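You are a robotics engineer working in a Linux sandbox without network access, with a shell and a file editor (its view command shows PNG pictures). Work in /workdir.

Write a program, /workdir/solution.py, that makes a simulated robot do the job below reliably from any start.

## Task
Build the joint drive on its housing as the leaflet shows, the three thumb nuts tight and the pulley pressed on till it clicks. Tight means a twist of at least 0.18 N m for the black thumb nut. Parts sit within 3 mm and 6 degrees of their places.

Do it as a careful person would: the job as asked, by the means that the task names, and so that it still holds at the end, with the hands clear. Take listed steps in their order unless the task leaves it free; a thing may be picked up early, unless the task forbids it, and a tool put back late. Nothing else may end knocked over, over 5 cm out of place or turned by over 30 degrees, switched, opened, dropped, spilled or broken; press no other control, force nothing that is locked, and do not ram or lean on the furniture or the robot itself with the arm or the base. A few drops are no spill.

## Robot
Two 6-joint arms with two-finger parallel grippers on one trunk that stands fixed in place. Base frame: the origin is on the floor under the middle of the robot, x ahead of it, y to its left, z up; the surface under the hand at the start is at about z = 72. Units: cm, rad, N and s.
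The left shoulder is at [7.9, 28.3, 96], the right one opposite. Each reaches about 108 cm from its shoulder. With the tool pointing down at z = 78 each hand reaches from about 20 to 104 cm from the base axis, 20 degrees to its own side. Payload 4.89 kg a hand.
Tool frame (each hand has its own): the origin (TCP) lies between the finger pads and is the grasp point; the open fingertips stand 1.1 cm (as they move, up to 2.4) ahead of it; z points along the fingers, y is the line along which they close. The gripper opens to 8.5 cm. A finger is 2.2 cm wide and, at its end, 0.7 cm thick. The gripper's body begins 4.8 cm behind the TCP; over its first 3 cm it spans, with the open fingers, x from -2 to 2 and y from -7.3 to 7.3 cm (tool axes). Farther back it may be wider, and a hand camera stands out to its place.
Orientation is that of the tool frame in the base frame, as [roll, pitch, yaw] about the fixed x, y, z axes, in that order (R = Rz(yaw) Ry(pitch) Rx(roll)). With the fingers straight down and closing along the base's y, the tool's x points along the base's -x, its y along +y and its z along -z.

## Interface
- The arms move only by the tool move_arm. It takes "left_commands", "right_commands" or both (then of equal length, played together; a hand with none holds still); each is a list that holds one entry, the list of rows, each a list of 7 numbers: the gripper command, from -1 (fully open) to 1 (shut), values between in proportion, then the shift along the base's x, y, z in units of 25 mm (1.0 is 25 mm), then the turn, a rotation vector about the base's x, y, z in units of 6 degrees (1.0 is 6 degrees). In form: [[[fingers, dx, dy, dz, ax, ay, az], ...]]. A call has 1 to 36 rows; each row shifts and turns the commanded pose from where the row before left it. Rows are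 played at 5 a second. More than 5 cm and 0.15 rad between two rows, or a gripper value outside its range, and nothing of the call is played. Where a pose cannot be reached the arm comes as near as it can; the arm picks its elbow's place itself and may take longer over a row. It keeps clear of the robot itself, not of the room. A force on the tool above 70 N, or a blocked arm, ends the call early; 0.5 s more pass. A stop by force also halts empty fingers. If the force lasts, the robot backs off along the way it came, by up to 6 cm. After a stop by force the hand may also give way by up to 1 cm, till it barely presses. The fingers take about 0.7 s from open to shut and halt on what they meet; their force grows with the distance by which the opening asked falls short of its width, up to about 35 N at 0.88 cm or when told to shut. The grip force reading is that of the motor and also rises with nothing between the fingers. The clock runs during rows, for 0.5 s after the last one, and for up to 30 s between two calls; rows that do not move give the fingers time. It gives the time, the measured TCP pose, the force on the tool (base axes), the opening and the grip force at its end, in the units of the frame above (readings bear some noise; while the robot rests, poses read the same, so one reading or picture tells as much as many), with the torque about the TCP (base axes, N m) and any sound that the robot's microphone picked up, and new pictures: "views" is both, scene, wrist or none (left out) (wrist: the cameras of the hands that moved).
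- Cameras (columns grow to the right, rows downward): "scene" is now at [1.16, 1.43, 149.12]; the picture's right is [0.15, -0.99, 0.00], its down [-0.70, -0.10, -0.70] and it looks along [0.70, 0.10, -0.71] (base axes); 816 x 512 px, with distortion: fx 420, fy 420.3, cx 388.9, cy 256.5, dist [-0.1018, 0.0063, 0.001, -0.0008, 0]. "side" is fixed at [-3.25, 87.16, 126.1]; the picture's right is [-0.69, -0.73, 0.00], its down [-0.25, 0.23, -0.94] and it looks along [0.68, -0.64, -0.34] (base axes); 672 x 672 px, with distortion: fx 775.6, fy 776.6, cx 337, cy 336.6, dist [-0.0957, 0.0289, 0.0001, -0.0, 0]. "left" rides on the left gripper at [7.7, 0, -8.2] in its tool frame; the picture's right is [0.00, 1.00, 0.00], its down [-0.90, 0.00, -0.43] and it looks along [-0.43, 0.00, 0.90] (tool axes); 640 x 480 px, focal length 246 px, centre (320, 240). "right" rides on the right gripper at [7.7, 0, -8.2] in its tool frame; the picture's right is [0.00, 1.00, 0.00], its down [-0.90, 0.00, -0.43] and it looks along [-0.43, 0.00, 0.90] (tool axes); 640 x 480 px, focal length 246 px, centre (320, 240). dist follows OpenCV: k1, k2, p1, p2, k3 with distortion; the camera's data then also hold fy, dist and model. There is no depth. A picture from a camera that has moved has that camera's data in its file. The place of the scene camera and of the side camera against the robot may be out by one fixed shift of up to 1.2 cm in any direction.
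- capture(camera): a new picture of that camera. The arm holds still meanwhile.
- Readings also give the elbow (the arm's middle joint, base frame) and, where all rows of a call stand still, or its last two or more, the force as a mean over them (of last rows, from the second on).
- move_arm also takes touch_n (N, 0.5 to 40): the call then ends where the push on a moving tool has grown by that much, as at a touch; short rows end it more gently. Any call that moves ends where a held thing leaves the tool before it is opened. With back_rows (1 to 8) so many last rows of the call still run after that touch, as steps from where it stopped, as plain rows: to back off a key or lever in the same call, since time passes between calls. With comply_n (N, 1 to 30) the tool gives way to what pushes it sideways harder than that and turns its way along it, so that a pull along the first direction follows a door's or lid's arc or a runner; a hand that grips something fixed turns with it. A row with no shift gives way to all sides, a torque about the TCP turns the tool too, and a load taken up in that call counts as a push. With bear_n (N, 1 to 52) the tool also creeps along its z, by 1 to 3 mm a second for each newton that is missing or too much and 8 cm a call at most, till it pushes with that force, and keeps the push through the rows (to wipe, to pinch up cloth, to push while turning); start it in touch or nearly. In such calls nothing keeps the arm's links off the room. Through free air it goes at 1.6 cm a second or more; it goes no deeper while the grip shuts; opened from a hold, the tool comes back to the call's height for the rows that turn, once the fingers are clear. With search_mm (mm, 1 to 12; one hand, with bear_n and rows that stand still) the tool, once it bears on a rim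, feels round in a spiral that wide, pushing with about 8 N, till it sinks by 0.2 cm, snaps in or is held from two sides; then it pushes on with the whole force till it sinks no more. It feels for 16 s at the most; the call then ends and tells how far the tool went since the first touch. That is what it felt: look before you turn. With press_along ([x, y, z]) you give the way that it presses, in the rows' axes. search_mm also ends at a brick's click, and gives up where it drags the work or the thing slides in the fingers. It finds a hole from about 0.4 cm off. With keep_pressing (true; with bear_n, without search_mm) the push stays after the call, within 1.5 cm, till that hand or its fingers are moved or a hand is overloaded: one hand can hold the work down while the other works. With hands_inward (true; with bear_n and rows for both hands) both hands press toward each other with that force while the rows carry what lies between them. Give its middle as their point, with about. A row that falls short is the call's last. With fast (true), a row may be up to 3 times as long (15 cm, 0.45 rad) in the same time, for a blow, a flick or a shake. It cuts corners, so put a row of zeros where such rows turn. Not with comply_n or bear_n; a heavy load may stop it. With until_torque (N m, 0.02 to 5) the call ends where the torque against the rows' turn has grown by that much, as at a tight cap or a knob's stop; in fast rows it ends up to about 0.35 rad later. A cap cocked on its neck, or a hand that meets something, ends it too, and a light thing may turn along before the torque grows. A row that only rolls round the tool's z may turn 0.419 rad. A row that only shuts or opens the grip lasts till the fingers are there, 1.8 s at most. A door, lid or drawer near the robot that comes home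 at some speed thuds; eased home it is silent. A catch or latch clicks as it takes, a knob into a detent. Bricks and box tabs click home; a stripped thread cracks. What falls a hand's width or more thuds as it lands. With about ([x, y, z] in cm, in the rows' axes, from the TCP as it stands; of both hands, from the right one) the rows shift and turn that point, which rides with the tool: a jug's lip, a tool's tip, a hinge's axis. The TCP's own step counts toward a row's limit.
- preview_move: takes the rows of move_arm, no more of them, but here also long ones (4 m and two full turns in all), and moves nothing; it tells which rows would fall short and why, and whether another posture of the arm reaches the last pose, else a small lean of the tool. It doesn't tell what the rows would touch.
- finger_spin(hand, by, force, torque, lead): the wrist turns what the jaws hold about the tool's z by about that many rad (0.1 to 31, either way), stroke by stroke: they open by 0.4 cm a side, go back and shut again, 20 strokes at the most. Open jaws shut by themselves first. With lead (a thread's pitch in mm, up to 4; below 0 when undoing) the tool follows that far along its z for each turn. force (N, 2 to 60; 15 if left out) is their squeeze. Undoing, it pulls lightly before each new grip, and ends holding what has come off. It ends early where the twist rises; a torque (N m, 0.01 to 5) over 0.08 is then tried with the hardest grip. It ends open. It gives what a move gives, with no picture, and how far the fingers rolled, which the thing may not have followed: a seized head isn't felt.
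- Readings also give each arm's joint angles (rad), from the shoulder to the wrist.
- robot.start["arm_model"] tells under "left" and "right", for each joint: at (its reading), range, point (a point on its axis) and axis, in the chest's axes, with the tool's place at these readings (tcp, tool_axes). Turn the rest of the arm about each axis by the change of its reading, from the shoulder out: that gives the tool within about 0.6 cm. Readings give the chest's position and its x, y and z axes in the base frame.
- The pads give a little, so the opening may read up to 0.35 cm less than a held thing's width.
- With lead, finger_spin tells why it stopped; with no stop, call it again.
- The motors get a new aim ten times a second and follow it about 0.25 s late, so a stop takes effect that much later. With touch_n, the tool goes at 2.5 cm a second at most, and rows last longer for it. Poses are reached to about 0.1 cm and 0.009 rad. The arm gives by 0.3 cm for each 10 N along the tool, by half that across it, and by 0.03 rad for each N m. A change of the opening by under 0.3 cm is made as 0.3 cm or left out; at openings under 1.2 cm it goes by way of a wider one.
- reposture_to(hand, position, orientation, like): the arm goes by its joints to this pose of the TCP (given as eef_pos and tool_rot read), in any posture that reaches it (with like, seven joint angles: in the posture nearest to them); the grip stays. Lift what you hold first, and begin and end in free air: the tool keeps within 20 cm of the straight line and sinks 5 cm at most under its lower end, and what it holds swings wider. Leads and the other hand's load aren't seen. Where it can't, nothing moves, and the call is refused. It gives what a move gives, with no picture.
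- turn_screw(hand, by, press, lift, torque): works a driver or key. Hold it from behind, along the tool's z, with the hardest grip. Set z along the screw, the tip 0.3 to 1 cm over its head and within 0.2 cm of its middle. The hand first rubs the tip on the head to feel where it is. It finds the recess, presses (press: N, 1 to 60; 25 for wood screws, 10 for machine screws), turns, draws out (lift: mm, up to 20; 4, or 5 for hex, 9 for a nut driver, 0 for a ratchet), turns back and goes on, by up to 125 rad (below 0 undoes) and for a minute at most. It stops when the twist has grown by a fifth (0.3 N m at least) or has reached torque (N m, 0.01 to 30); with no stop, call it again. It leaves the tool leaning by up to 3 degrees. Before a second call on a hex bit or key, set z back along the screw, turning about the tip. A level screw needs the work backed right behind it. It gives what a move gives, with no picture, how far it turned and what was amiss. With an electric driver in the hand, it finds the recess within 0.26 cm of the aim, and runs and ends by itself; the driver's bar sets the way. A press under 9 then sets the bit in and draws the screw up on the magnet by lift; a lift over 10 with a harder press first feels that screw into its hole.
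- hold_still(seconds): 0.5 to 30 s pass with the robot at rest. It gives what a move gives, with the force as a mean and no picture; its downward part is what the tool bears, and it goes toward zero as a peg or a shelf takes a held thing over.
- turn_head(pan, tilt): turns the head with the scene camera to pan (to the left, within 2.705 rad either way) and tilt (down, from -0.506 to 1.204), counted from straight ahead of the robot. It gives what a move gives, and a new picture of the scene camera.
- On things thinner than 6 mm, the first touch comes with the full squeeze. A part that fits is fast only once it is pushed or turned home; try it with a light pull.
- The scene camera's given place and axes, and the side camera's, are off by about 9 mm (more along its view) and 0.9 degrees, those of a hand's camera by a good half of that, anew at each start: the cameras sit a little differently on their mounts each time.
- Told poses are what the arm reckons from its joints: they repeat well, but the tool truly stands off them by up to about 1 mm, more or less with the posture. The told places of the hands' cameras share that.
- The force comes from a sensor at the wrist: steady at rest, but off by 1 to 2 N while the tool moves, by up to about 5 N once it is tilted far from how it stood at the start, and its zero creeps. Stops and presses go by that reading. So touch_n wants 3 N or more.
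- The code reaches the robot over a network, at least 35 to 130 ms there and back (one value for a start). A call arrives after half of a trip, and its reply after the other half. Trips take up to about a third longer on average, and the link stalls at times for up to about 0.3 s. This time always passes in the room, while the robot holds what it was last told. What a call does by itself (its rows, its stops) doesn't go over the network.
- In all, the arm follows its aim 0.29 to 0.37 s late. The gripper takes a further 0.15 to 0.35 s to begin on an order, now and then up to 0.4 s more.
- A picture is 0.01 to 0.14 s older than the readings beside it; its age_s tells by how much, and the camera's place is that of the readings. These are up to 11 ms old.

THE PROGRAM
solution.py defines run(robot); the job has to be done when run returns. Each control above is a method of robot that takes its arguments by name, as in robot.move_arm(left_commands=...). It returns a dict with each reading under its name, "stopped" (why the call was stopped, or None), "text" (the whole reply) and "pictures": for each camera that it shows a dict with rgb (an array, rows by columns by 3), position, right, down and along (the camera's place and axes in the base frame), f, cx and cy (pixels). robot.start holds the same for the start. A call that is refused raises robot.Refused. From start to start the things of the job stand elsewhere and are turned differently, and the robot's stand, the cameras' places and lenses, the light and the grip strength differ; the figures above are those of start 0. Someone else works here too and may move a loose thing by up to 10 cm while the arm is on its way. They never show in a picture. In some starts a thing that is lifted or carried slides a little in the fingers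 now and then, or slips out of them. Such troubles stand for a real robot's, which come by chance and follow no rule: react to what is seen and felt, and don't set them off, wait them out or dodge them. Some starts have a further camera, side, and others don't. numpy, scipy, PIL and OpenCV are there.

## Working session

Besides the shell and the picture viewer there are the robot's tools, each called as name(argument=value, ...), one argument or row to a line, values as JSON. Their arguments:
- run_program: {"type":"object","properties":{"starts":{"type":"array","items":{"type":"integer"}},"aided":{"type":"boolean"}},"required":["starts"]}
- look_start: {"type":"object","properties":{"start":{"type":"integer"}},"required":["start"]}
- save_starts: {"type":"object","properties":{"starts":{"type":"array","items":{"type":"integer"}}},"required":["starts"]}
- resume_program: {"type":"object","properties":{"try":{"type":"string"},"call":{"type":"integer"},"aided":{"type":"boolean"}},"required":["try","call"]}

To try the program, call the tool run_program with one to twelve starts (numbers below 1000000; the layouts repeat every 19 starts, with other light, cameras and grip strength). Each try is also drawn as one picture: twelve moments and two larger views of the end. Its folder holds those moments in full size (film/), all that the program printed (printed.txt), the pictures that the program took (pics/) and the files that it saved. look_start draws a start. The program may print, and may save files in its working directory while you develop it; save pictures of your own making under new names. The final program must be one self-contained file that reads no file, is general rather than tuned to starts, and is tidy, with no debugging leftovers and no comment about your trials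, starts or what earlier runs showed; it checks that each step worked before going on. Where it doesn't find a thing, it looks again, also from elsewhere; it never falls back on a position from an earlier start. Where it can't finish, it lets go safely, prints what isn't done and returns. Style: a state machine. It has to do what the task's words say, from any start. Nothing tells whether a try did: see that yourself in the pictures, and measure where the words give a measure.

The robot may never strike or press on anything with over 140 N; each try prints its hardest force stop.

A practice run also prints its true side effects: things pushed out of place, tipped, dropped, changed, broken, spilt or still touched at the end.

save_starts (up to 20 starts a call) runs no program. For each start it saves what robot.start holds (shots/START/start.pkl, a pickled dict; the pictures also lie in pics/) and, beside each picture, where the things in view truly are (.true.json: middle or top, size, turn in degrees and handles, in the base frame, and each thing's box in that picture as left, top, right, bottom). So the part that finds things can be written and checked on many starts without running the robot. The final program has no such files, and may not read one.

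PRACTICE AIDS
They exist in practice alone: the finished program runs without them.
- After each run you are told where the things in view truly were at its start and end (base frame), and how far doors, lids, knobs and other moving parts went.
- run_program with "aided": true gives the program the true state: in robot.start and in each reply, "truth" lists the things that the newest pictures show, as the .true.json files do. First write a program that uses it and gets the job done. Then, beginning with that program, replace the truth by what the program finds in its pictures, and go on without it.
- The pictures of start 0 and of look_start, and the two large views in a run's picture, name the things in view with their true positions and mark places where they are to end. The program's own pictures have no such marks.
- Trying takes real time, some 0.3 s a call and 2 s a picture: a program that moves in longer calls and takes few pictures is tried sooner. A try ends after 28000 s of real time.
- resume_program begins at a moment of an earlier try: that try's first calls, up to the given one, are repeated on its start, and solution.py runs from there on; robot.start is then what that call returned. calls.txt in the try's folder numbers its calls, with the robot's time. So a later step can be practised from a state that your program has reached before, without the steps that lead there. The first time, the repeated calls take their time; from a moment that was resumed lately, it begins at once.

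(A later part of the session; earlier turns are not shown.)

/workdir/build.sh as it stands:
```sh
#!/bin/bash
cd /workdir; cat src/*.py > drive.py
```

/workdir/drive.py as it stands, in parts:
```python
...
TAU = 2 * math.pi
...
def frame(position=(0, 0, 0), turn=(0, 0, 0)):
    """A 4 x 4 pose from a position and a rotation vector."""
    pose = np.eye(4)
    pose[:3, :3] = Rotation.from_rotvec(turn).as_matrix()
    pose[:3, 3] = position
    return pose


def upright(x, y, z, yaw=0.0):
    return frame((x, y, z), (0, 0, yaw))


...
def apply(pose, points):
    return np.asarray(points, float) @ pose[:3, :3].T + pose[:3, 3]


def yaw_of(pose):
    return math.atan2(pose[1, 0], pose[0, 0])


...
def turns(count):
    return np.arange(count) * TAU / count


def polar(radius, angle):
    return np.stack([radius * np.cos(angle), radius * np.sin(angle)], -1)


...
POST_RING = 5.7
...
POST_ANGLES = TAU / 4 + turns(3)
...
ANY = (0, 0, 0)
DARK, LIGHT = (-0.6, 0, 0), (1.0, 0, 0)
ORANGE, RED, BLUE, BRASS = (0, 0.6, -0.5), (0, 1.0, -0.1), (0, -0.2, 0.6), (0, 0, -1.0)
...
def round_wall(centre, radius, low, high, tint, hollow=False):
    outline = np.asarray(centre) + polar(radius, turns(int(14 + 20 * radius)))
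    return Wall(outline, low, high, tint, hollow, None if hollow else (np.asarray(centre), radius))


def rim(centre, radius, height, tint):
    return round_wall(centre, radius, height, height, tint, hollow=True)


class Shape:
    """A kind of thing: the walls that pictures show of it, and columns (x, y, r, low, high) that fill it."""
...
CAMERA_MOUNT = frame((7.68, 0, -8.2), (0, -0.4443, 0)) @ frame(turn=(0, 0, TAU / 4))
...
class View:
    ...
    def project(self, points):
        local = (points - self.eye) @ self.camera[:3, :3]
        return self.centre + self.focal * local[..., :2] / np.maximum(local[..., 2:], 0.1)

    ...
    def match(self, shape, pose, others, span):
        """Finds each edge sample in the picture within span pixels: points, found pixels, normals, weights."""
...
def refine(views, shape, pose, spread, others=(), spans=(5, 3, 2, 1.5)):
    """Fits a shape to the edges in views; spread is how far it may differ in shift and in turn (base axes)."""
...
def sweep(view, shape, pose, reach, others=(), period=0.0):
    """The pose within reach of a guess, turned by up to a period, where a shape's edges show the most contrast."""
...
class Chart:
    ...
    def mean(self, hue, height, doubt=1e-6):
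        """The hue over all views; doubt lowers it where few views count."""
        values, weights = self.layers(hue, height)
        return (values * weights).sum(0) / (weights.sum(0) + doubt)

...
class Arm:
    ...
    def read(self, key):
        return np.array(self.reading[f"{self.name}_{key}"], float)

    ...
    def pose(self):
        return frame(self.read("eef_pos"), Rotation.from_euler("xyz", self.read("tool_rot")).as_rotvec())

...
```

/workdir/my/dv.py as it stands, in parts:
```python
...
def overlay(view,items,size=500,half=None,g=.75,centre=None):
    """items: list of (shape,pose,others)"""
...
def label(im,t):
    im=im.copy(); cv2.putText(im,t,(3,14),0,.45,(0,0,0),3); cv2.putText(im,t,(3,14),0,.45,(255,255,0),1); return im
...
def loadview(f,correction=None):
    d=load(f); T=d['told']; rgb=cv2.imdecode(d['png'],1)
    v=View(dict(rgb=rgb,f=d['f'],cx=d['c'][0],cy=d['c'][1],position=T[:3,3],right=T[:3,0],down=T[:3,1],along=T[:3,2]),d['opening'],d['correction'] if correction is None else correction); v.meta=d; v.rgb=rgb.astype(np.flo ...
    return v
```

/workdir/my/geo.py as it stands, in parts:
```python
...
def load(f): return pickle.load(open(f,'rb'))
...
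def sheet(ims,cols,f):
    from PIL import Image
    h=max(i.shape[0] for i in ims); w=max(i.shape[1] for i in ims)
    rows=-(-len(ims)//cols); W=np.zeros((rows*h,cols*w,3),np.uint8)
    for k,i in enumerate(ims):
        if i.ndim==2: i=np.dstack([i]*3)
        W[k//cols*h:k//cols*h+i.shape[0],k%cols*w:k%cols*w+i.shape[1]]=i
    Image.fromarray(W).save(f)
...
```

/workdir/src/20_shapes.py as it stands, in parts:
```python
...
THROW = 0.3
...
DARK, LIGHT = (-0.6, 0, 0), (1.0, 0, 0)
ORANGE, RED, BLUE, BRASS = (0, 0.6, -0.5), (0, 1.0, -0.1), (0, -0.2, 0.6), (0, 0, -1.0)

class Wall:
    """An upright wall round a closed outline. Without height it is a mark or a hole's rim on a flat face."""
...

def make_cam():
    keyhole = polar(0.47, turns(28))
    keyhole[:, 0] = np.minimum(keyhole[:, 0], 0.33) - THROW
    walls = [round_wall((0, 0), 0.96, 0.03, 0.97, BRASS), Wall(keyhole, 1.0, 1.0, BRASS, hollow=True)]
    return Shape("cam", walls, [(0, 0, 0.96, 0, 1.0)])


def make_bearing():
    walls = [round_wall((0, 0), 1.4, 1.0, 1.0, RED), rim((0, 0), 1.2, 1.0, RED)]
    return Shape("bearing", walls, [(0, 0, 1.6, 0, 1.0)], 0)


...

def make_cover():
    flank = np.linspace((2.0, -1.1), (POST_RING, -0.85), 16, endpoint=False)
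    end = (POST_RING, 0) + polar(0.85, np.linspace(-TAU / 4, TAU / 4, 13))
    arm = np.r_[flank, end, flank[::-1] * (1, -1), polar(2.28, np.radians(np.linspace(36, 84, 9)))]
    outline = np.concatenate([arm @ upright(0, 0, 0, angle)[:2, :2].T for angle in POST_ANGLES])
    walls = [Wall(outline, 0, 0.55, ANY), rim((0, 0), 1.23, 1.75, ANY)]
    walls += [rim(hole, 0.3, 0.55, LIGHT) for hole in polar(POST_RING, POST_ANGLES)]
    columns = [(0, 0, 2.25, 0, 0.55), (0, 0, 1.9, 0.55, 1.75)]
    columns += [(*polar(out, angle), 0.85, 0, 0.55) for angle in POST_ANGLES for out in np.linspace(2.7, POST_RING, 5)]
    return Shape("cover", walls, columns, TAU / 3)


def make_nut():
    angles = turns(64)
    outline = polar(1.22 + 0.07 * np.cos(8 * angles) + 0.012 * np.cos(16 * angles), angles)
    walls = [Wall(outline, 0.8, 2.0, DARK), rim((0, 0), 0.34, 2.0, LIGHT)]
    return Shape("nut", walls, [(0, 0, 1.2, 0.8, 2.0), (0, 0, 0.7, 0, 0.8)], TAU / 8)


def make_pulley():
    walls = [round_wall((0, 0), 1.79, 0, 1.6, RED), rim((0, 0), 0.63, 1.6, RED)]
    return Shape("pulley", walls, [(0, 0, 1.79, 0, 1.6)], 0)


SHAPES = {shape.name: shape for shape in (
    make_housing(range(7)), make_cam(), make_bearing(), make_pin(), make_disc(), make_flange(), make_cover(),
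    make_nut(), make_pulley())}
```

```bash
cd /workdir; python3 - <<'E'
s=open('src/20_shapes.py').read()
s=s.replace("(0, -0.2, 0.6), (0, 0, -1.0)","(0, -0.2, 0.6), (0.3, 0, -1.0)")
s=s.replace("polar(0.47, turns(28))","polar(0.42, turns(28))").replace("np.minimum(keyhole[:, 0], 0.33)","np.minimum(keyhole[:, 0], 0.28)").replace("Wall(keyhole, 1.0, 1.0, BRASS, hollow=True)","Wall(keyhole, 0.97, 0.97, LIGHT, hollow=True)").replace("[(0, 0, 0.96, 0, 1.0)])","[(0, 0, 0.96, 0, 0.97)])")
open('src/20_shapes.py','w').write(s)
E
./build.sh; cat > my/v9.py <<'E'
from dv import *
ims=[]
fs=[f for f in sorted(glob.glob('runs/0[01]*_start16/*.vw')) if any(k in f for k in('held','align'))]
seen={}
for f in fs:
    _,kind,name=os.path.basename(f)[:-3].split('_')
    seen[kind,name]=seen.get((kind,name),0)+1
    if seen[kind,name]>(4 if name=='pin' else 2 if name=='nut' else 1): continue
    v=loadview(f); sh=SHAPES[name]; held=v.meta['held']
    g=refine([v],sh,v.tool@held,(.3,.3,0,0,0,.2),spans=(3,2,1.5)); r=inv(v.tool)@g.pose
    g2=refine([v],sh,v.tool@held,(.3,.3,.3,0,0,.2),spans=(3,2,1.5)); r2=inv(v.tool)@g2.pose
    t='%s %s %.2f d%.2f %.2f y%.1f'%(kind,name,g.score,*(r-held)[:2,3],math.degrees(yaw_of(inv(held)@r)))
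    print(f[5:8],t,'| zfree',(r2-held)[:3,3].round(2))
    ims.append(label(overlay(v,[(sh,g.pose,())],size=320),t))
sheet(ims,6,'my/a.png')
E
python3 my/v9.py
```

```text
007 held cam 0.75 d-0.03 0.02 y-15.7 | zfree [-0.21  0.01  0.23]
007 align cam 0.80 d0.00 0.02 y-16.4 | zfree [-0.06  0.02  0.07]
007 held bearing 0.96 d0.00 -0.03 y0.0 | zfree [-0.03 -0.02  0.04]
007 align bearing 0.13 d-0.13 -0.01 y-0.0 | zfree [-0.09 -0.01 -0.06]
007 held pin 1.00 d-0.05 -0.02 y-0.0 | zfree [-0.14 -0.02  0.1 ]
007 align pin 0.91 d-0.07 -0.02 y0.0 | zfree [-0.09 -0.02  0.01]
007 held pin 0.86 d-0.05 -0.01 y-0.0 | zfree [-0.07 -0.01  0.02]
007 align pin 1.00 d-0.06 -0.02 y-0.0 | zfree [-0.04 -0.02 -0.02]
008 held pin 1.00 d-0.01 -0.01 y-0.0 | zfree [-0.13 -0.    0.14]
008 align pin 0.83 d-0.03 -0.02 y-0.0 | zfree [-0.04 -0.02  0.02]
008 held pin 1.00 d-0.02 -0.02 y0.0 | zfree [-0.09 -0.01  0.08]
008 align pin 0.86 d-0.04 -0.01 y0.0 | zfree [-0.03 -0.01 -0.01]
011 held disc 0.89 d-0.01 -0.01 y0.0 | zfree [-0.02 -0.01  0.02]
011 align disc 0.86 d0.04 0.00 y-0.4 | zfree [ 0.06  0.   -0.05]
011 held flange 0.91 d0.04 -0.02 y-0.0 | zfree [ 0.06 -0.02 -0.04]
011 align flange 0.96 d0.02 0.00 y0.3 | zfree [ 0.06  0.   -0.09]
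011 held cover 0.60 d0.06 -0.02 y-0.6 | zfree [ 0.17 -0.01 -0.18]
011 align cover 0.60 d0.01 0.01 y0.1 | zfree [ 0.11  0.01 -0.18]
012 held nut 0.74 d0.00 -0.01 y-5.0 | zfree [-0.21 -0.    0.22]
012 align nut 0.84 d0.01 0.00 y6.2 | zfree [-0.16  0.01  0.18]
014 held nut 0.73 d0.01 -0.01 y0.3 | zfree [-0.22 -0.    0.24]
014 align nut 0.71 d-0.03 0.01 y1.2 | zfree [-0.27  0.02  0.26]
015 held pulley 0.86 d0.13 -0.02 y-0.0 | zfree [ 0.04 -0.01  0.11]
015 align pulley 0.86 d0.06 0.02 y-0.0 | zfree [-0.02  0.02  0.1 ]
```

View /workdir/my/a.png

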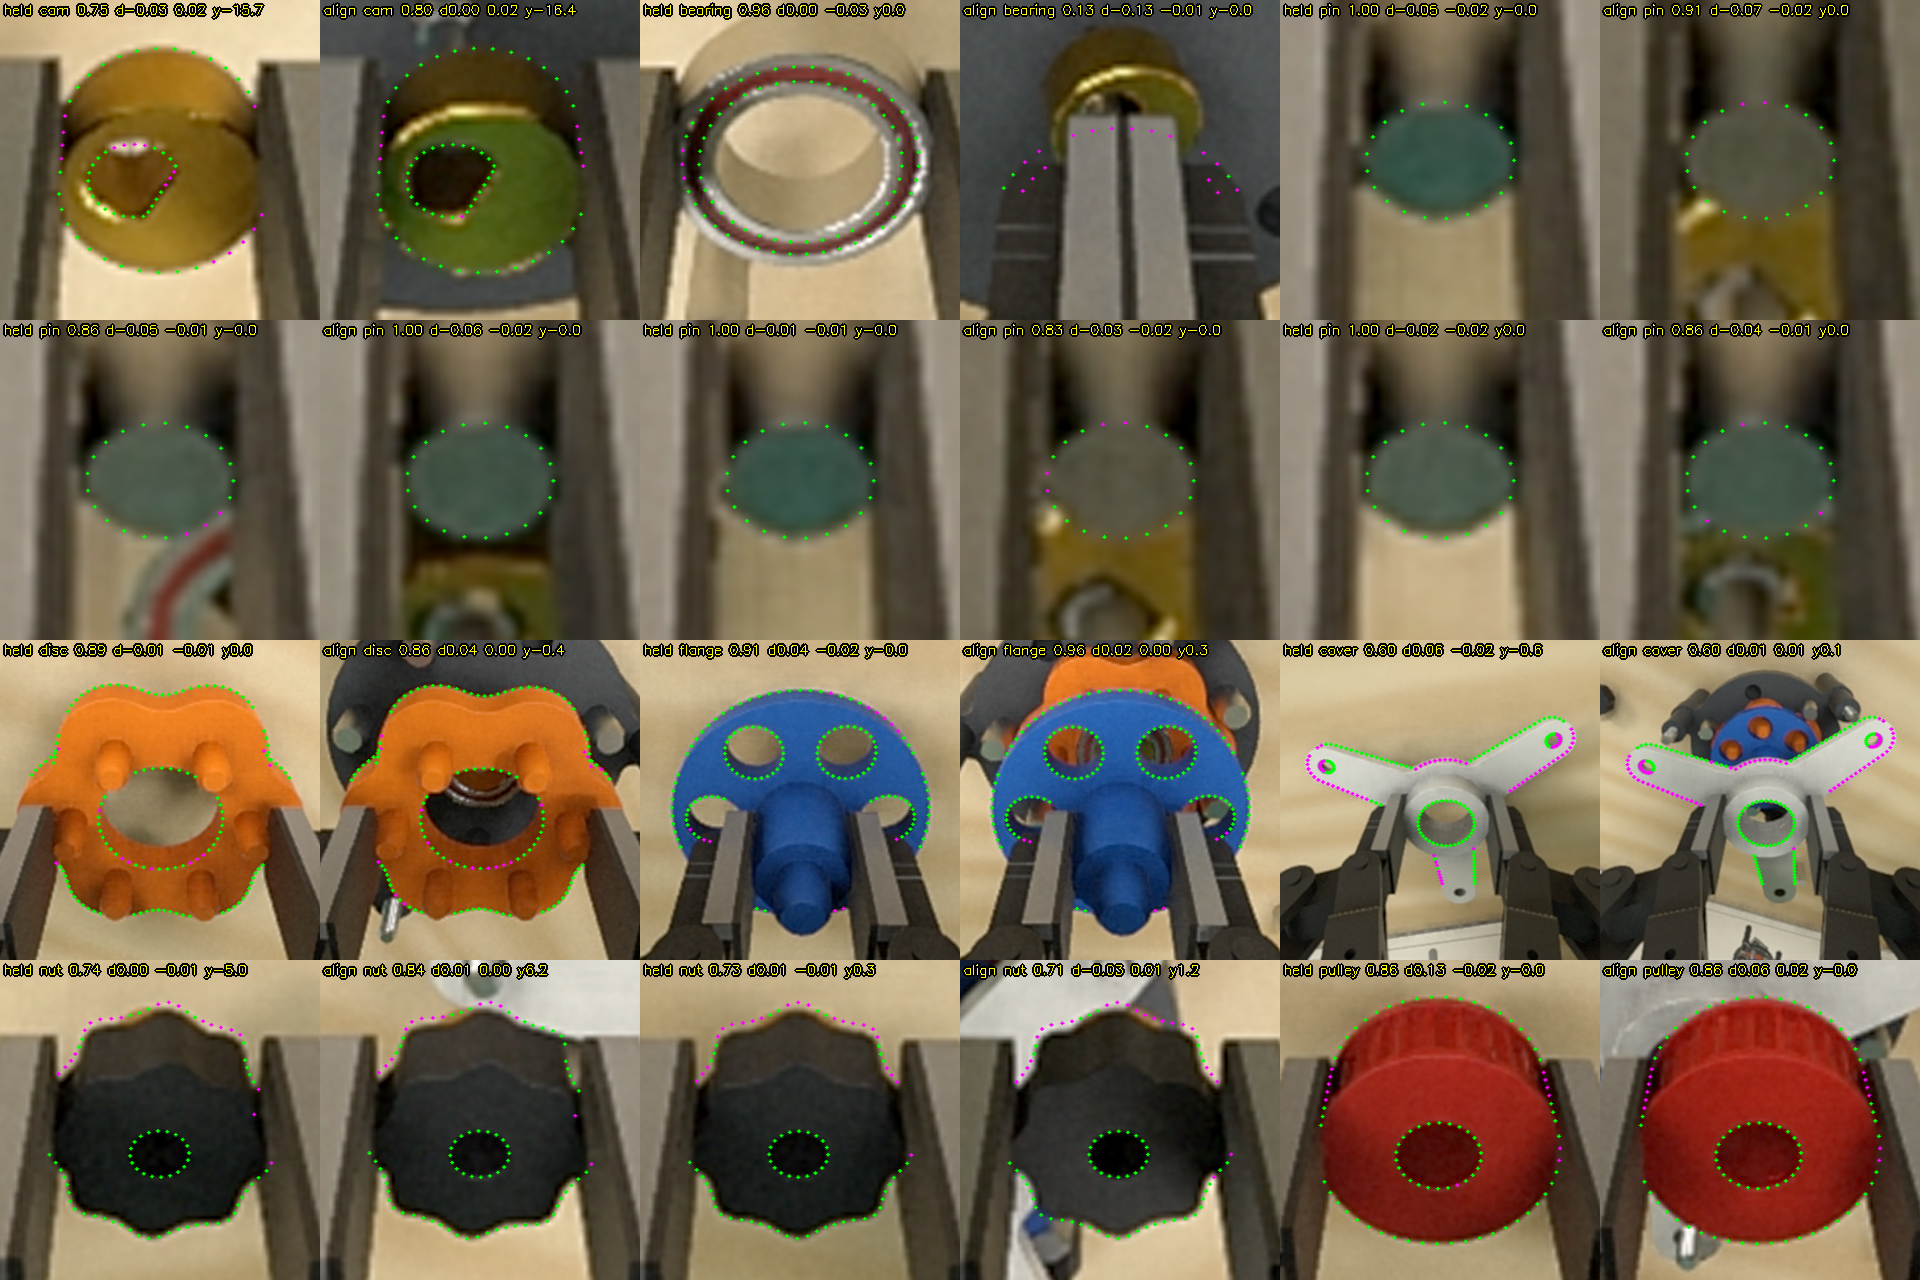

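```bash
cd /workdir; cat > my/v10.py <<'E'
from dv import *
cal=load('my/cal019.pkl'); name=sys.argv[1]; C=[]
sh=SHAPES[name]
for d in cal:
    for f in sorted(glob.glob(f'{d}/*top_{name}*'))[:1]:
        h=f[:-3].split('_')[-1]; v=loadview(f,cal[d][h][0]); P=sweep(v,sh,upright(*v.meta['guess'],cal[d][h][1][2,3]),2,period=sh.symmetry); C.append([v,P])
C=C[:4]
for f in sorted(glob.glob(f'runs/0[01]*_start16/*_{name}.vw')):
    v=loadview(f)
    if 'around' in f: C.append([v,v.meta['P']])
    if 'held' in f or 'align' in f: C.append([v,v.tool@v.meta['held']])
C=[c for c in C if refine([c[0]],sh,c[1],(.3,.3,0,0,0,.2)).score>.5][:11]
def nut(r,a,b,low,high,hr):
    t=turns(64); return Shape("nut",[Wall(polar(r+a*np.cos(8*t)+b*np.cos(16*t),t),low,high,DARK),rim((0,0),hr,high,LIGHT)],[(0,0,r-.03,low,high),(0,0,.7,0,low)],TAU/8)
def cover(w0,w1,r0,th,hr,hh,sr,R,low):
    flank=np.linspace((math.sqrt(r0**2-w0**2),-w0),(R,-w1),16,endpoint=False); end=(R,0)+polar(w1,np.linspace(-TAU/4,TAU/4,13))
    arm=np.r_[flank,end,flank[::-1]*(1,-1),polar(r0,np.radians(np.linspace(36,84,9)))]
    o=np.concatenate([arm@upright(0,0,0,a)[:2,:2].T for a in POST_ANGLES])
    walls=[Wall(o,low,th,ANY),rim((0,0),hr,hh,ANY)]+[rim(h,sr,th,LIGHT) for h in polar(POST_RING,POST_ANGLES)]
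    cols=[(0,0,r0-.05,low,th),(0,0,1.9,th,hh)]+[(*polar(out,a),w1-.02,low,th) for a in POST_ANGLES for out in np.linspace(2.7,POST_RING,5)]
    return Shape("cover",walls,cols,TAU/3)
def cam(r,low,high,ri,fl,e):
    k=polar(ri,turns(28)); k[:,0]=np.minimum(k[:,0],fl)-e
    return Shape("cam",[round_wall((0,0),r,low,high,BRASS),Wall(k,high,high,LIGHT,hollow=True)],[(0,0,r,0,high)])
def pulley(r,low,high,hr): return Shape("pulley",[round_wall((0,0),r,low,high,RED),rim((0,0),hr,high,RED)],[(0,0,r,low,high)],0)
p=np.array(dict(nut=[1.22,.07,.012,.9,2,.34],cover=[1.1,.85,2.28,.55,1.23,1.75,.3,5.7,0],cam=[.96,.03,.97,.42,.28,.3],pulley=[1.79,0,1.6,.63])[name]); mk=globals()[name]
def cost(p,keep=False):
    s=mk(*p); E=[]
    for c in C:
        P=refine([c[0]],s,c[1],(.3,.3,0,0,0,.2),spans=(2.5,1.5) if keep else (1.5,)).pose
        if keep: c[1]=P
        pts,f,n,w=c[0].match(s,P,(),2); e=((c[0].project(apply(P,pts))-f)*n).sum(1); E.append(np.mean(w*np.exp(-(e/.6)**2)))
    return -np.mean(E)
best=cost(p,True); print(len(C),best)
for step in (.08,.04,.04,.02,.01):
    for k in range(len(p)):
        for sg in (1,-1):
            q=p.copy(); q[k]+=sg*step*(.3 if name=='nut' and k in(1,2) else 1); c=cost(q)
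            if c<best: p,best=q,c; break
    best=cost(p,True)
print(name,p,best)
s=mk(*p)
for c in C:
    g=refine([c[0]],s,c[1],(.3,.3,.3,0,0,.2),spans=(3,2,1.5)); print(os.path.basename(c[0].file)[4:9],'%.2f dz %.2f'%(g.score,g.pose[2,3]-c[1][2,3]),end='; ')
print()
E
(python3 my/v10.py nut; python3 my/v10.py cam) & (python3 my/v10.py cover; python3 my/v10.py pulley); wait
```

```text
11 -0.6974088483441838
nut [1.21  0.073 0.003 0.95  1.99  0.34 ] -0.8098900246814712
top_n 1.00 dz 0.00; top_n 0.87 dz -0.09; top_n 0.82 dz -0.11; aroun 0.96 dz 0.04; held_ 0.96 dz 0.03; align 0.91 dz 0.04; aroun 0.89 dz 0.06; held_ 0.99 dz 0.00; align 0.96 dz -0.01; aroun 0.96 dz 0.03; held_ 0.97 dz -0.00; 
8 -0.633133620429671
cam [0.96 0.08 0.95 0.41 0.29 0.3 ] -0.6684030947783979
top_c 0.92 dz -0.02; top_c 0.85 dz -0.13; top_c 0.92 dz -0.05; top_c 0.92 dz -0.05; aroun 0.91 dz -0.03; held_ 0.74 dz -0.09; align 0.84 dz 0.07; align 0.79 dz 0.08; 
6 -0.4258049428824002
cover [1.1  0.89 2.39 0.6  1.23 1.76 0.34 5.71 0.01] -0.7913367474237569
top_c 0.98 dz -0.01; top_c 0.97 dz -0.07; top_c 0.97 dz -0.04; aroun 0.95 dz 0.09; held_ 0.98 dz 0.06; align 0.97 dz 0.06; 
6 -0.6238257118670124
pulley [1.79 0.07 1.59 0.62] -0.7632489133410557
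aroun 0.94 dz -0.01; held_ 0.86 dz -0.04; align 0.83 dz -0.03; aroun 0.96 dz -0.00; held_ 0.87 dz -0.04; align 0.86 dz -0.01; 
```

```bash
cd /workdir; python3 - <<'E'
s=open('src/20_shapes.py').read()
a=s.index('def make_cam'); b=s.index('def make_bearing')
s=s[:a]+'''def make_cam():
    keyhole = polar(0.41, turns(28))
    keyhole[:, 0] = np.minimum(keyhole[:, 0], 0.29) - THROW
    walls = [round_wall((0, 0), 0.96, 0.08, 0.95, BRASS), Wall(keyhole, 0.95, 0.95, LIGHT, hollow=True)]
    return Shape("cam", walls, [(0, 0, 0.96, 0, 0.95)])


'''+s[b:]
a=s.index('def make_cover'); b=s.index('SHAPES =')
s=s[:a]+'''def make_cover():
    flank = np.linspace((2.12, -1.1), (POST_RING, -0.89), 16, endpoint=False)
    end = (POST_RING, 0) + polar(0.89, np.linspace(-TAU / 4, TAU / 4, 13))
    arm = np.r_[flank, end, flank[::-1] * (1, -1), polar(2.39, np.radians(np.linspace(36, 84, 9)))]
    outline = np.concatenate([arm @ upright(0, 0, 0, angle)[:2, :2].T for angle in POST_ANGLES])
    walls = [Wall(outline, 0, 0.6, ANY), rim((0, 0), 1.23, 1.76, ANY)]
    walls += [rim(hole, 0.34, 0.6, LIGHT) for hole in polar(POST_RING, POST_ANGLES)]
    columns = [(0, 0, 2.35, 0, 0.6), (0, 0, 1.9, 0.6, 1.76)]
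    columns += [(*polar(out, angle), 0.87, 0, 0.6) for angle in POST_ANGLES for out in np.linspace(2.7, POST_RING, 5)]
    return Shape("cover", walls, columns, TAU / 3)


def make_nut():
    angles = turns(64)
    walls = [Wall(polar(1.21 + 0.073 * np.cos(8 * angles), angles), 0.95, 2.0, DARK), rim((0, 0), 0.34, 2.0, LIGHT)]
    return Shape("nut", walls, [(0, 0, 1.19, 0.95, 2.0), (0, 0, 0.7, 0, 0.95)], TAU / 8)


def make_pulley():
    walls = [round_wall((0, 0), 1.79, 0.07, 1.59, RED), rim((0, 0), 0.62, 1.59, RED)]
    return Shape("pulley", walls, [(0, 0, 1.79, 0, 1.59)], 0)


'''+s[b:]
open('src/20_shapes.py','w').write(s)
E
./build.sh; for r in 016 018; do echo "== $r"; cat runs/${r}_start16/solution.py; done; grep -n -i "snap\|heard" runs/018_start16/printed.txt | cut -c1-400 | head -3
cat > my/m4.py <<'E'
from dv import *
for f in sorted(glob.glob('shots/*/start.pkl'))[:4]:
    s=load(f)
    for h in('left','right'):
        p=s['pictures'][h]; T=frame(s[h+'_eef_pos'],Rotation.from_euler('xyz',s[h+'_tool_rot']).as_rotvec()); C=np.eye(4); C[:3,:3]=np.c_[p['right'],p['down'],p['along']]; C[:3,3]=p['position']
        M=inv(T)@C; print(M[:3,3],Rotation.from_matrix((inv(CAMERA_MOUNT)@M)[:3,:3]).as_rotvec())
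print([k for k in s]); print(s['arm_model']['left']['point'])
E
python3 my/m4.py
```

```text
== 016
import sys; sys.path.insert(0,'/workdir')
from exp1 import *
def run(robot):
    x=X(robot); a=x.arms['right']; l=x.arms['left']
    x.restore('/workdir/runs/014_start16/state_nut_on.pkl'); x.R.n=449; a.aim=a.pose; a.asked_opening=3.9
    print({k:v for k,v in robot.start.items() if k not in('pictures','truth','arm_model')})
    x.H=upright(83.0,-2.15,a.table,math.radians(41))
    seat=upright(*polar(POST_RING,POST_ANGLES[0]),STUD_TOP-.3)
    hd=a.posture([79,2,85,0,0])[0]
    st=x.fetch(a,'nut',[62,-13.3],0,seat,2.3,hd+2.75,rel=0)
    if x.insert(a,st,n=5)>.15: return
    x.tr(); x.save('nut2_on')
    for k in range(5):
        x.rolls(a,5.5,until_torque=.1); x.tr()
        a.set_fingers(3.4)
        if k<4: x.rolls(a,-5.5,0); a.set_fingers(0)
    a.move(a.shifted(dz=5),step=1.5); x.save('nut2_spun')
    N=(x.H@upright(*polar(POST_RING,POST_ANGLES[1]),0))[:2,3]; A=(x.H@seat)[:2,3]
    a.move(np.r_[N,89,hd+1.5,0],rest=1)
    v=x.look(a,'over_nut'); f=refine([v],SHAPES['nut'],sweep(v,SHAPES['nut'],upright(*N,a.table+8.35),1),(1,1,0,0,0,.3)); print(desc(f.pose),f.score)
    hs=np.r_[0,0,0,math.radians(-75),math.radians(45)]; hs[:3]=np.r_[A,l.table+10.45]-apply(tool_frame(hs),[.98,0,2.26])
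    l.move(hs+[0,10,8,0,0],opening=0); l.move(hs+[0,0,3,0,0],rest=1); x.look(l,'holder'); l.move(hs-[0,0,1,0,0],step=.2,touch_n=4); print('holder height',l.pose[2,3]-hs[2])
    l.move(rest=4,bear_n=15,press_along=[0,0,-1],keep_pressing=True)
    v=x.look(a,'over_nut'); f=refine([v],SHAPES['nut'],f.pose,(1,1,0,0,0,.3)); print(desc(f.pose),f.score)
    yaw=hd+1.5; yaw+=wrap(yaw_of(f.pose)+TAU/16-yaw,TAU/8)
    st=np.r_[f.pose[:2,3],a.table+8.35+.9+tip_reach(2.4),yaw,0]
    a.move(st+[0,0,2,0,0],opening=3.6,rest=1); a.move(st,step=.5,touch_n=5); a.set_fingers(0); x.save('tighten')
    x.R.capture(camera='scene')
    for tq in (.1,.2,.3,.4,.5,.6,.8):
        t0=a.read('ft_torque')[2]
        a.move(a.stance-[0,0,0,.5,0],until_torque=.12) if False else a.play([tool_frame(a.stance-[0,0,0,.03*(i+1),0]) for i in range(20)],dict(until_torque=tq))
        for _ in range(2): a.move(rest=3)
        print(x.R.last['text'][-700:] if tq==.1 else '')
        x.tr()
== 018
import sys; sys.path.insert(0,'/workdir')
from exp1 import *
def run(robot):
    x=X(robot); a=x.arms['right']; l=x.arms['left']
    x.restore('/workdir/runs/016_start16/state_tighten.pkl'); x.R.n=499; l.aim=l.pose
    a.set_fingers(3.6); a.move(a.shifted(dz=6),rest=1); l.move(l.shifted(dz=5),rest=1); l.move(l.shifted(dy=15,dz=5))
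    N=(x.H@upright(*polar(POST_RING,POST_ANGLES[1]),0))[:2,3]; A=(x.H@upright(*polar(POST_RING,POST_ANGLES[0]),0))[:2,3]
    hs=np.r_[0,0,0,math.radians(75),math.radians(45)]; hs[:3]=np.r_[N,a.table+10.65]-apply(tool_frame(hs),[.98,0,2.26])
    a.move(hs+[0,-5,8,0,0],opening=0); a.move(hs+[0,0,2,0,0],rest=1); a.move(hs-[0,0,1,0,0],step=.2,touch_n=4); print('holder height',a.pose[2,3]-hs[2])
    a.move(rest=4,bear_n=20,press_along=[0,0,-1],keep_pressing=True)
    y0=math.radians(20)
    l.move(np.r_[A+[0,8],92,y0,0],opening=3.6); l.move(np.r_[A,89,y0,0],rest=1)
    v=x.look(l,'over_nut'); f=refine([v],SHAPES['nut'],sweep(v,SHAPES['nut'],upright(*A,l.table+8.5),1),(1,1,0,0,0,.3)); print(desc(f.pose),f.score)
    st=np.r_[f.pose[:2,3],l.table+8.5+.9+tip_reach(2.4),y0,0]
    l.move(st+[0,0,2,0,0],rest=1); l.move(st,step=.5,touch_n=5); l.set_fingers(0)
    def rep(tag,o):
        x.R.capture(camera='left')
        print(tag,'yaw %.1f'%math.degrees(stance_of(l.pose)[3]),'T %.2f'%T,'w',l.opening,l.read('contact_force'),[(t['yaw'],t['foot_top_z'][0]) for t in x.R.truth if NAMES.get(t['name']) in('nut','housing') and t['centre'][2]>76],[s for s in o['text'].split('\n') if 'heard' in s],flush=True)
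    def regrip(back):
        l.set_fingers(3.5); x.rolls(l,-back,0); l.set_fingers(0)
    x.R.verbose=False
    for k in range(8):
        r=x.rolls(l,2.356,until_torque=.1); T=l.read('ft_torque')[2]; rep(f'spin {r}',x.R.last)
        if r: break
        regrip(2.356)
    x.save('snug')
    for k in range(22):
        l.play([tool_frame(l.stance-[0,0,0,.035*(i+1),0]) for i in range(2)],{}); T=l.read('ft_torque')[2]; rep(k,x.R.last)
    for k in range(4):
        regrip(.785+.2)
        l.play([tool_frame(l.stance-[0,0,0,.03*(i+1),0]) for i in range(30)],{}); T=l.read('ft_torque')[2]; rep('force',x.R.last)
    x.R.verbose=True
    l.set_fingers(3.6); l.move(l.shifted(dz=6),rest=1); x.park(l); a.aim=a.pose; a.move(a.shifted(dz=6)); x.save('tight')
    seat=upright(0,0,9.5)
    st=x.fetch(a,'pulley',[65.1,-28.9],0,seat,2.3,.3); x.save('pulley_hover')
    x.probe(a,st,1.5,[(0,0,0),(.07,0,0),(-.07,0,0),(0,.07,0),(0,-.07,0)],n=4)
    a.move(st+[0,0,1.5,0,0],rest=1); a.move(st-[0,0,.3,0,0],step=.2,touch_n=4); x.tr(['pulley'])
    if a.pose[2,3]-st[2]>1.05: a.move(rest=3,bear_n=8,search_mm=3)
    for f in (8,12,16,20,25,30): a.move(rest=5,bear_n=f); print('height',a.pose[2,3]-st[2])
    x.tr(['pulley','housing','flange'])
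    x.leave(a,'pulley',seat); x.save('pulley')
85:  #639 t1084.0 move_a r n5 {'bear_n': 20} [83.06, -2.07, 84.17] yaw 17.4 F [-4.3, -4.5, 19.3] T [0.0, 0.16, 0.01] w 3.56 42.5 heard: snap
[ 7.66  -0.038 -8.19 ] [0.001 0.    0.   ]
[ 7.71  0.03 -8.24] [-0.  0.  0.]
[ 7.68   0.039 -8.21 ] [-0.001  0.001 -0.   ]
[ 7.69  -0.029 -8.26 ] [-0.002  0.002 -0.   ]
[ 7.656  0.022 -8.195] [-0.001  0.002  0.   ]
[ 7.7  -0.01 -8.25] [-0.     0.001 -0.   ]
[ 7.65  -0.004 -8.17 ] [ 0. -0.  0.]
[ 7.692  0.013 -8.228] [-0.001  0.    -0.   ]
['stopped', 'text', 't', 'left_eef_pos', 'left_tool_rot', 'left_contact_force', 'left_ft_torque', 'left_opening', 'left_finger_force', 'left_joint angles', 'left_elbow', 'right_eef_pos', 'right_tool_rot', 'right_contact_force', 'right_ft_torque', 'right_opening', 'right_finger_force', 'right_joint angles', 'right_elbow', 'chest position', 'chest axes', 'head pan, tilt', 'pictures', 'arm_model']
[[6.0, 42.0, 0.0], [11.11, 29.18, 0.0], [11.11, 29.18, 0.0], [13.62, 44.28, 41.76], [48.86, 58.32, 31.88], [53.56, 46.52, 31.88], [62.84, 50.23, 21.87]]
```

```bash
cd /workdir; cat runs/010_start16/solution.py | head -50; grep -n "left the tool" runs/*/printed.txt | cut -c1-330 | head -4
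```

```text
import sys; sys.path.insert(0,'/workdir')
from exp1 import *
def run(robot):
    x=X(robot); a=x.arms['right']; l=x.arms['left']
    x.restore('/workdir/runs/009_start16/state_pin4.pkl'); x.R.n=133
    def pin(a,k,c,off=0):
        seat=upright(*polar(4,PIN_ANGLES[k]),PLATE-.8); rad=yaw_of(x.H)+PIN_ANGLES[k]; yaw=wrap(rad,math.pi)
        st=x.fetch(a,'pin',c,0.0,seat,2.5,yaw,off=-off*round(math.cos(yaw-rad)))
        if st is None: return
        x.insert(a,st); x.holes.remove(k); x.leave(a,'pin',seat); x.save(f'pin{k}')
    for k,c,o in [(0,[70.7,-4.9],0),(5,[72.5,9.7],0),(6,[59.8,6.7],0),(2,[66,-1.6],.3)]: pin(a,k,c,o)
    x.use('left'); Hr=x.H.copy(); x.calib(l,[80.8,-1.4]); Hl=x.H.copy()
    for k,c,o in [(1,[78.4,18.5],0),(3,[94.4,8.2],0)]: pin(l,k,c,o)
    x.use('right'); x.H=Hr; x.save('pins')
    seat=upright(THROW,0,PLATE)
    x.pick(a,'disc',[81.5,-25.8],0,rel=0); x.save('disc_held')
    k=min(range(6),key=lambda k:abs(wrap(x.stance_for(x.H@seat@upright(0,0,0,k*TAU/6))[3]-yaw_of(x.H),math.pi))+.01*abs(wrap(x.stance_for(x.H@seat@upright(0,0,0,k*TAU/6))[3])))
    seat=seat@upright(0,0,0,k*TAU/6)
    st=x.hover(a,'disc',seat,2.9); x.save('disc_hover')
    x.probe(a,st,1.9,[(0,0,0),(0,0,2),(0,0,-2),(0,0,4),(0,0,-4),(.06,0,0),(-.06,0,0),(0,.06,0),(0,-.06,0)],below=.1)
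runs/007_start16/printed.txt:37:  #39 t57.1 move_a r n18  [71.66, 1.8, 87.13] yaw -57.0 F [-0.3, 0.4, 0.2] T [-0.04, -0.07, 0.01] w 0.0 31.3 heard: thud | stopped in row 8 (right hand): the held thing left the tool; the commanded pose is now the measured one
runs/009_start16/printed.txt:34:  #143 t212.1 move_a r n6  [70.03, -1.29, 87.07] yaw -5.6 F [0.1, -0.6, -0.6] T [0.09, 0.0, -0.01] w 0.0 35.0 stopped in row 4 (right hand): the held thing left the tool; the commanded pose is now the measured one
```

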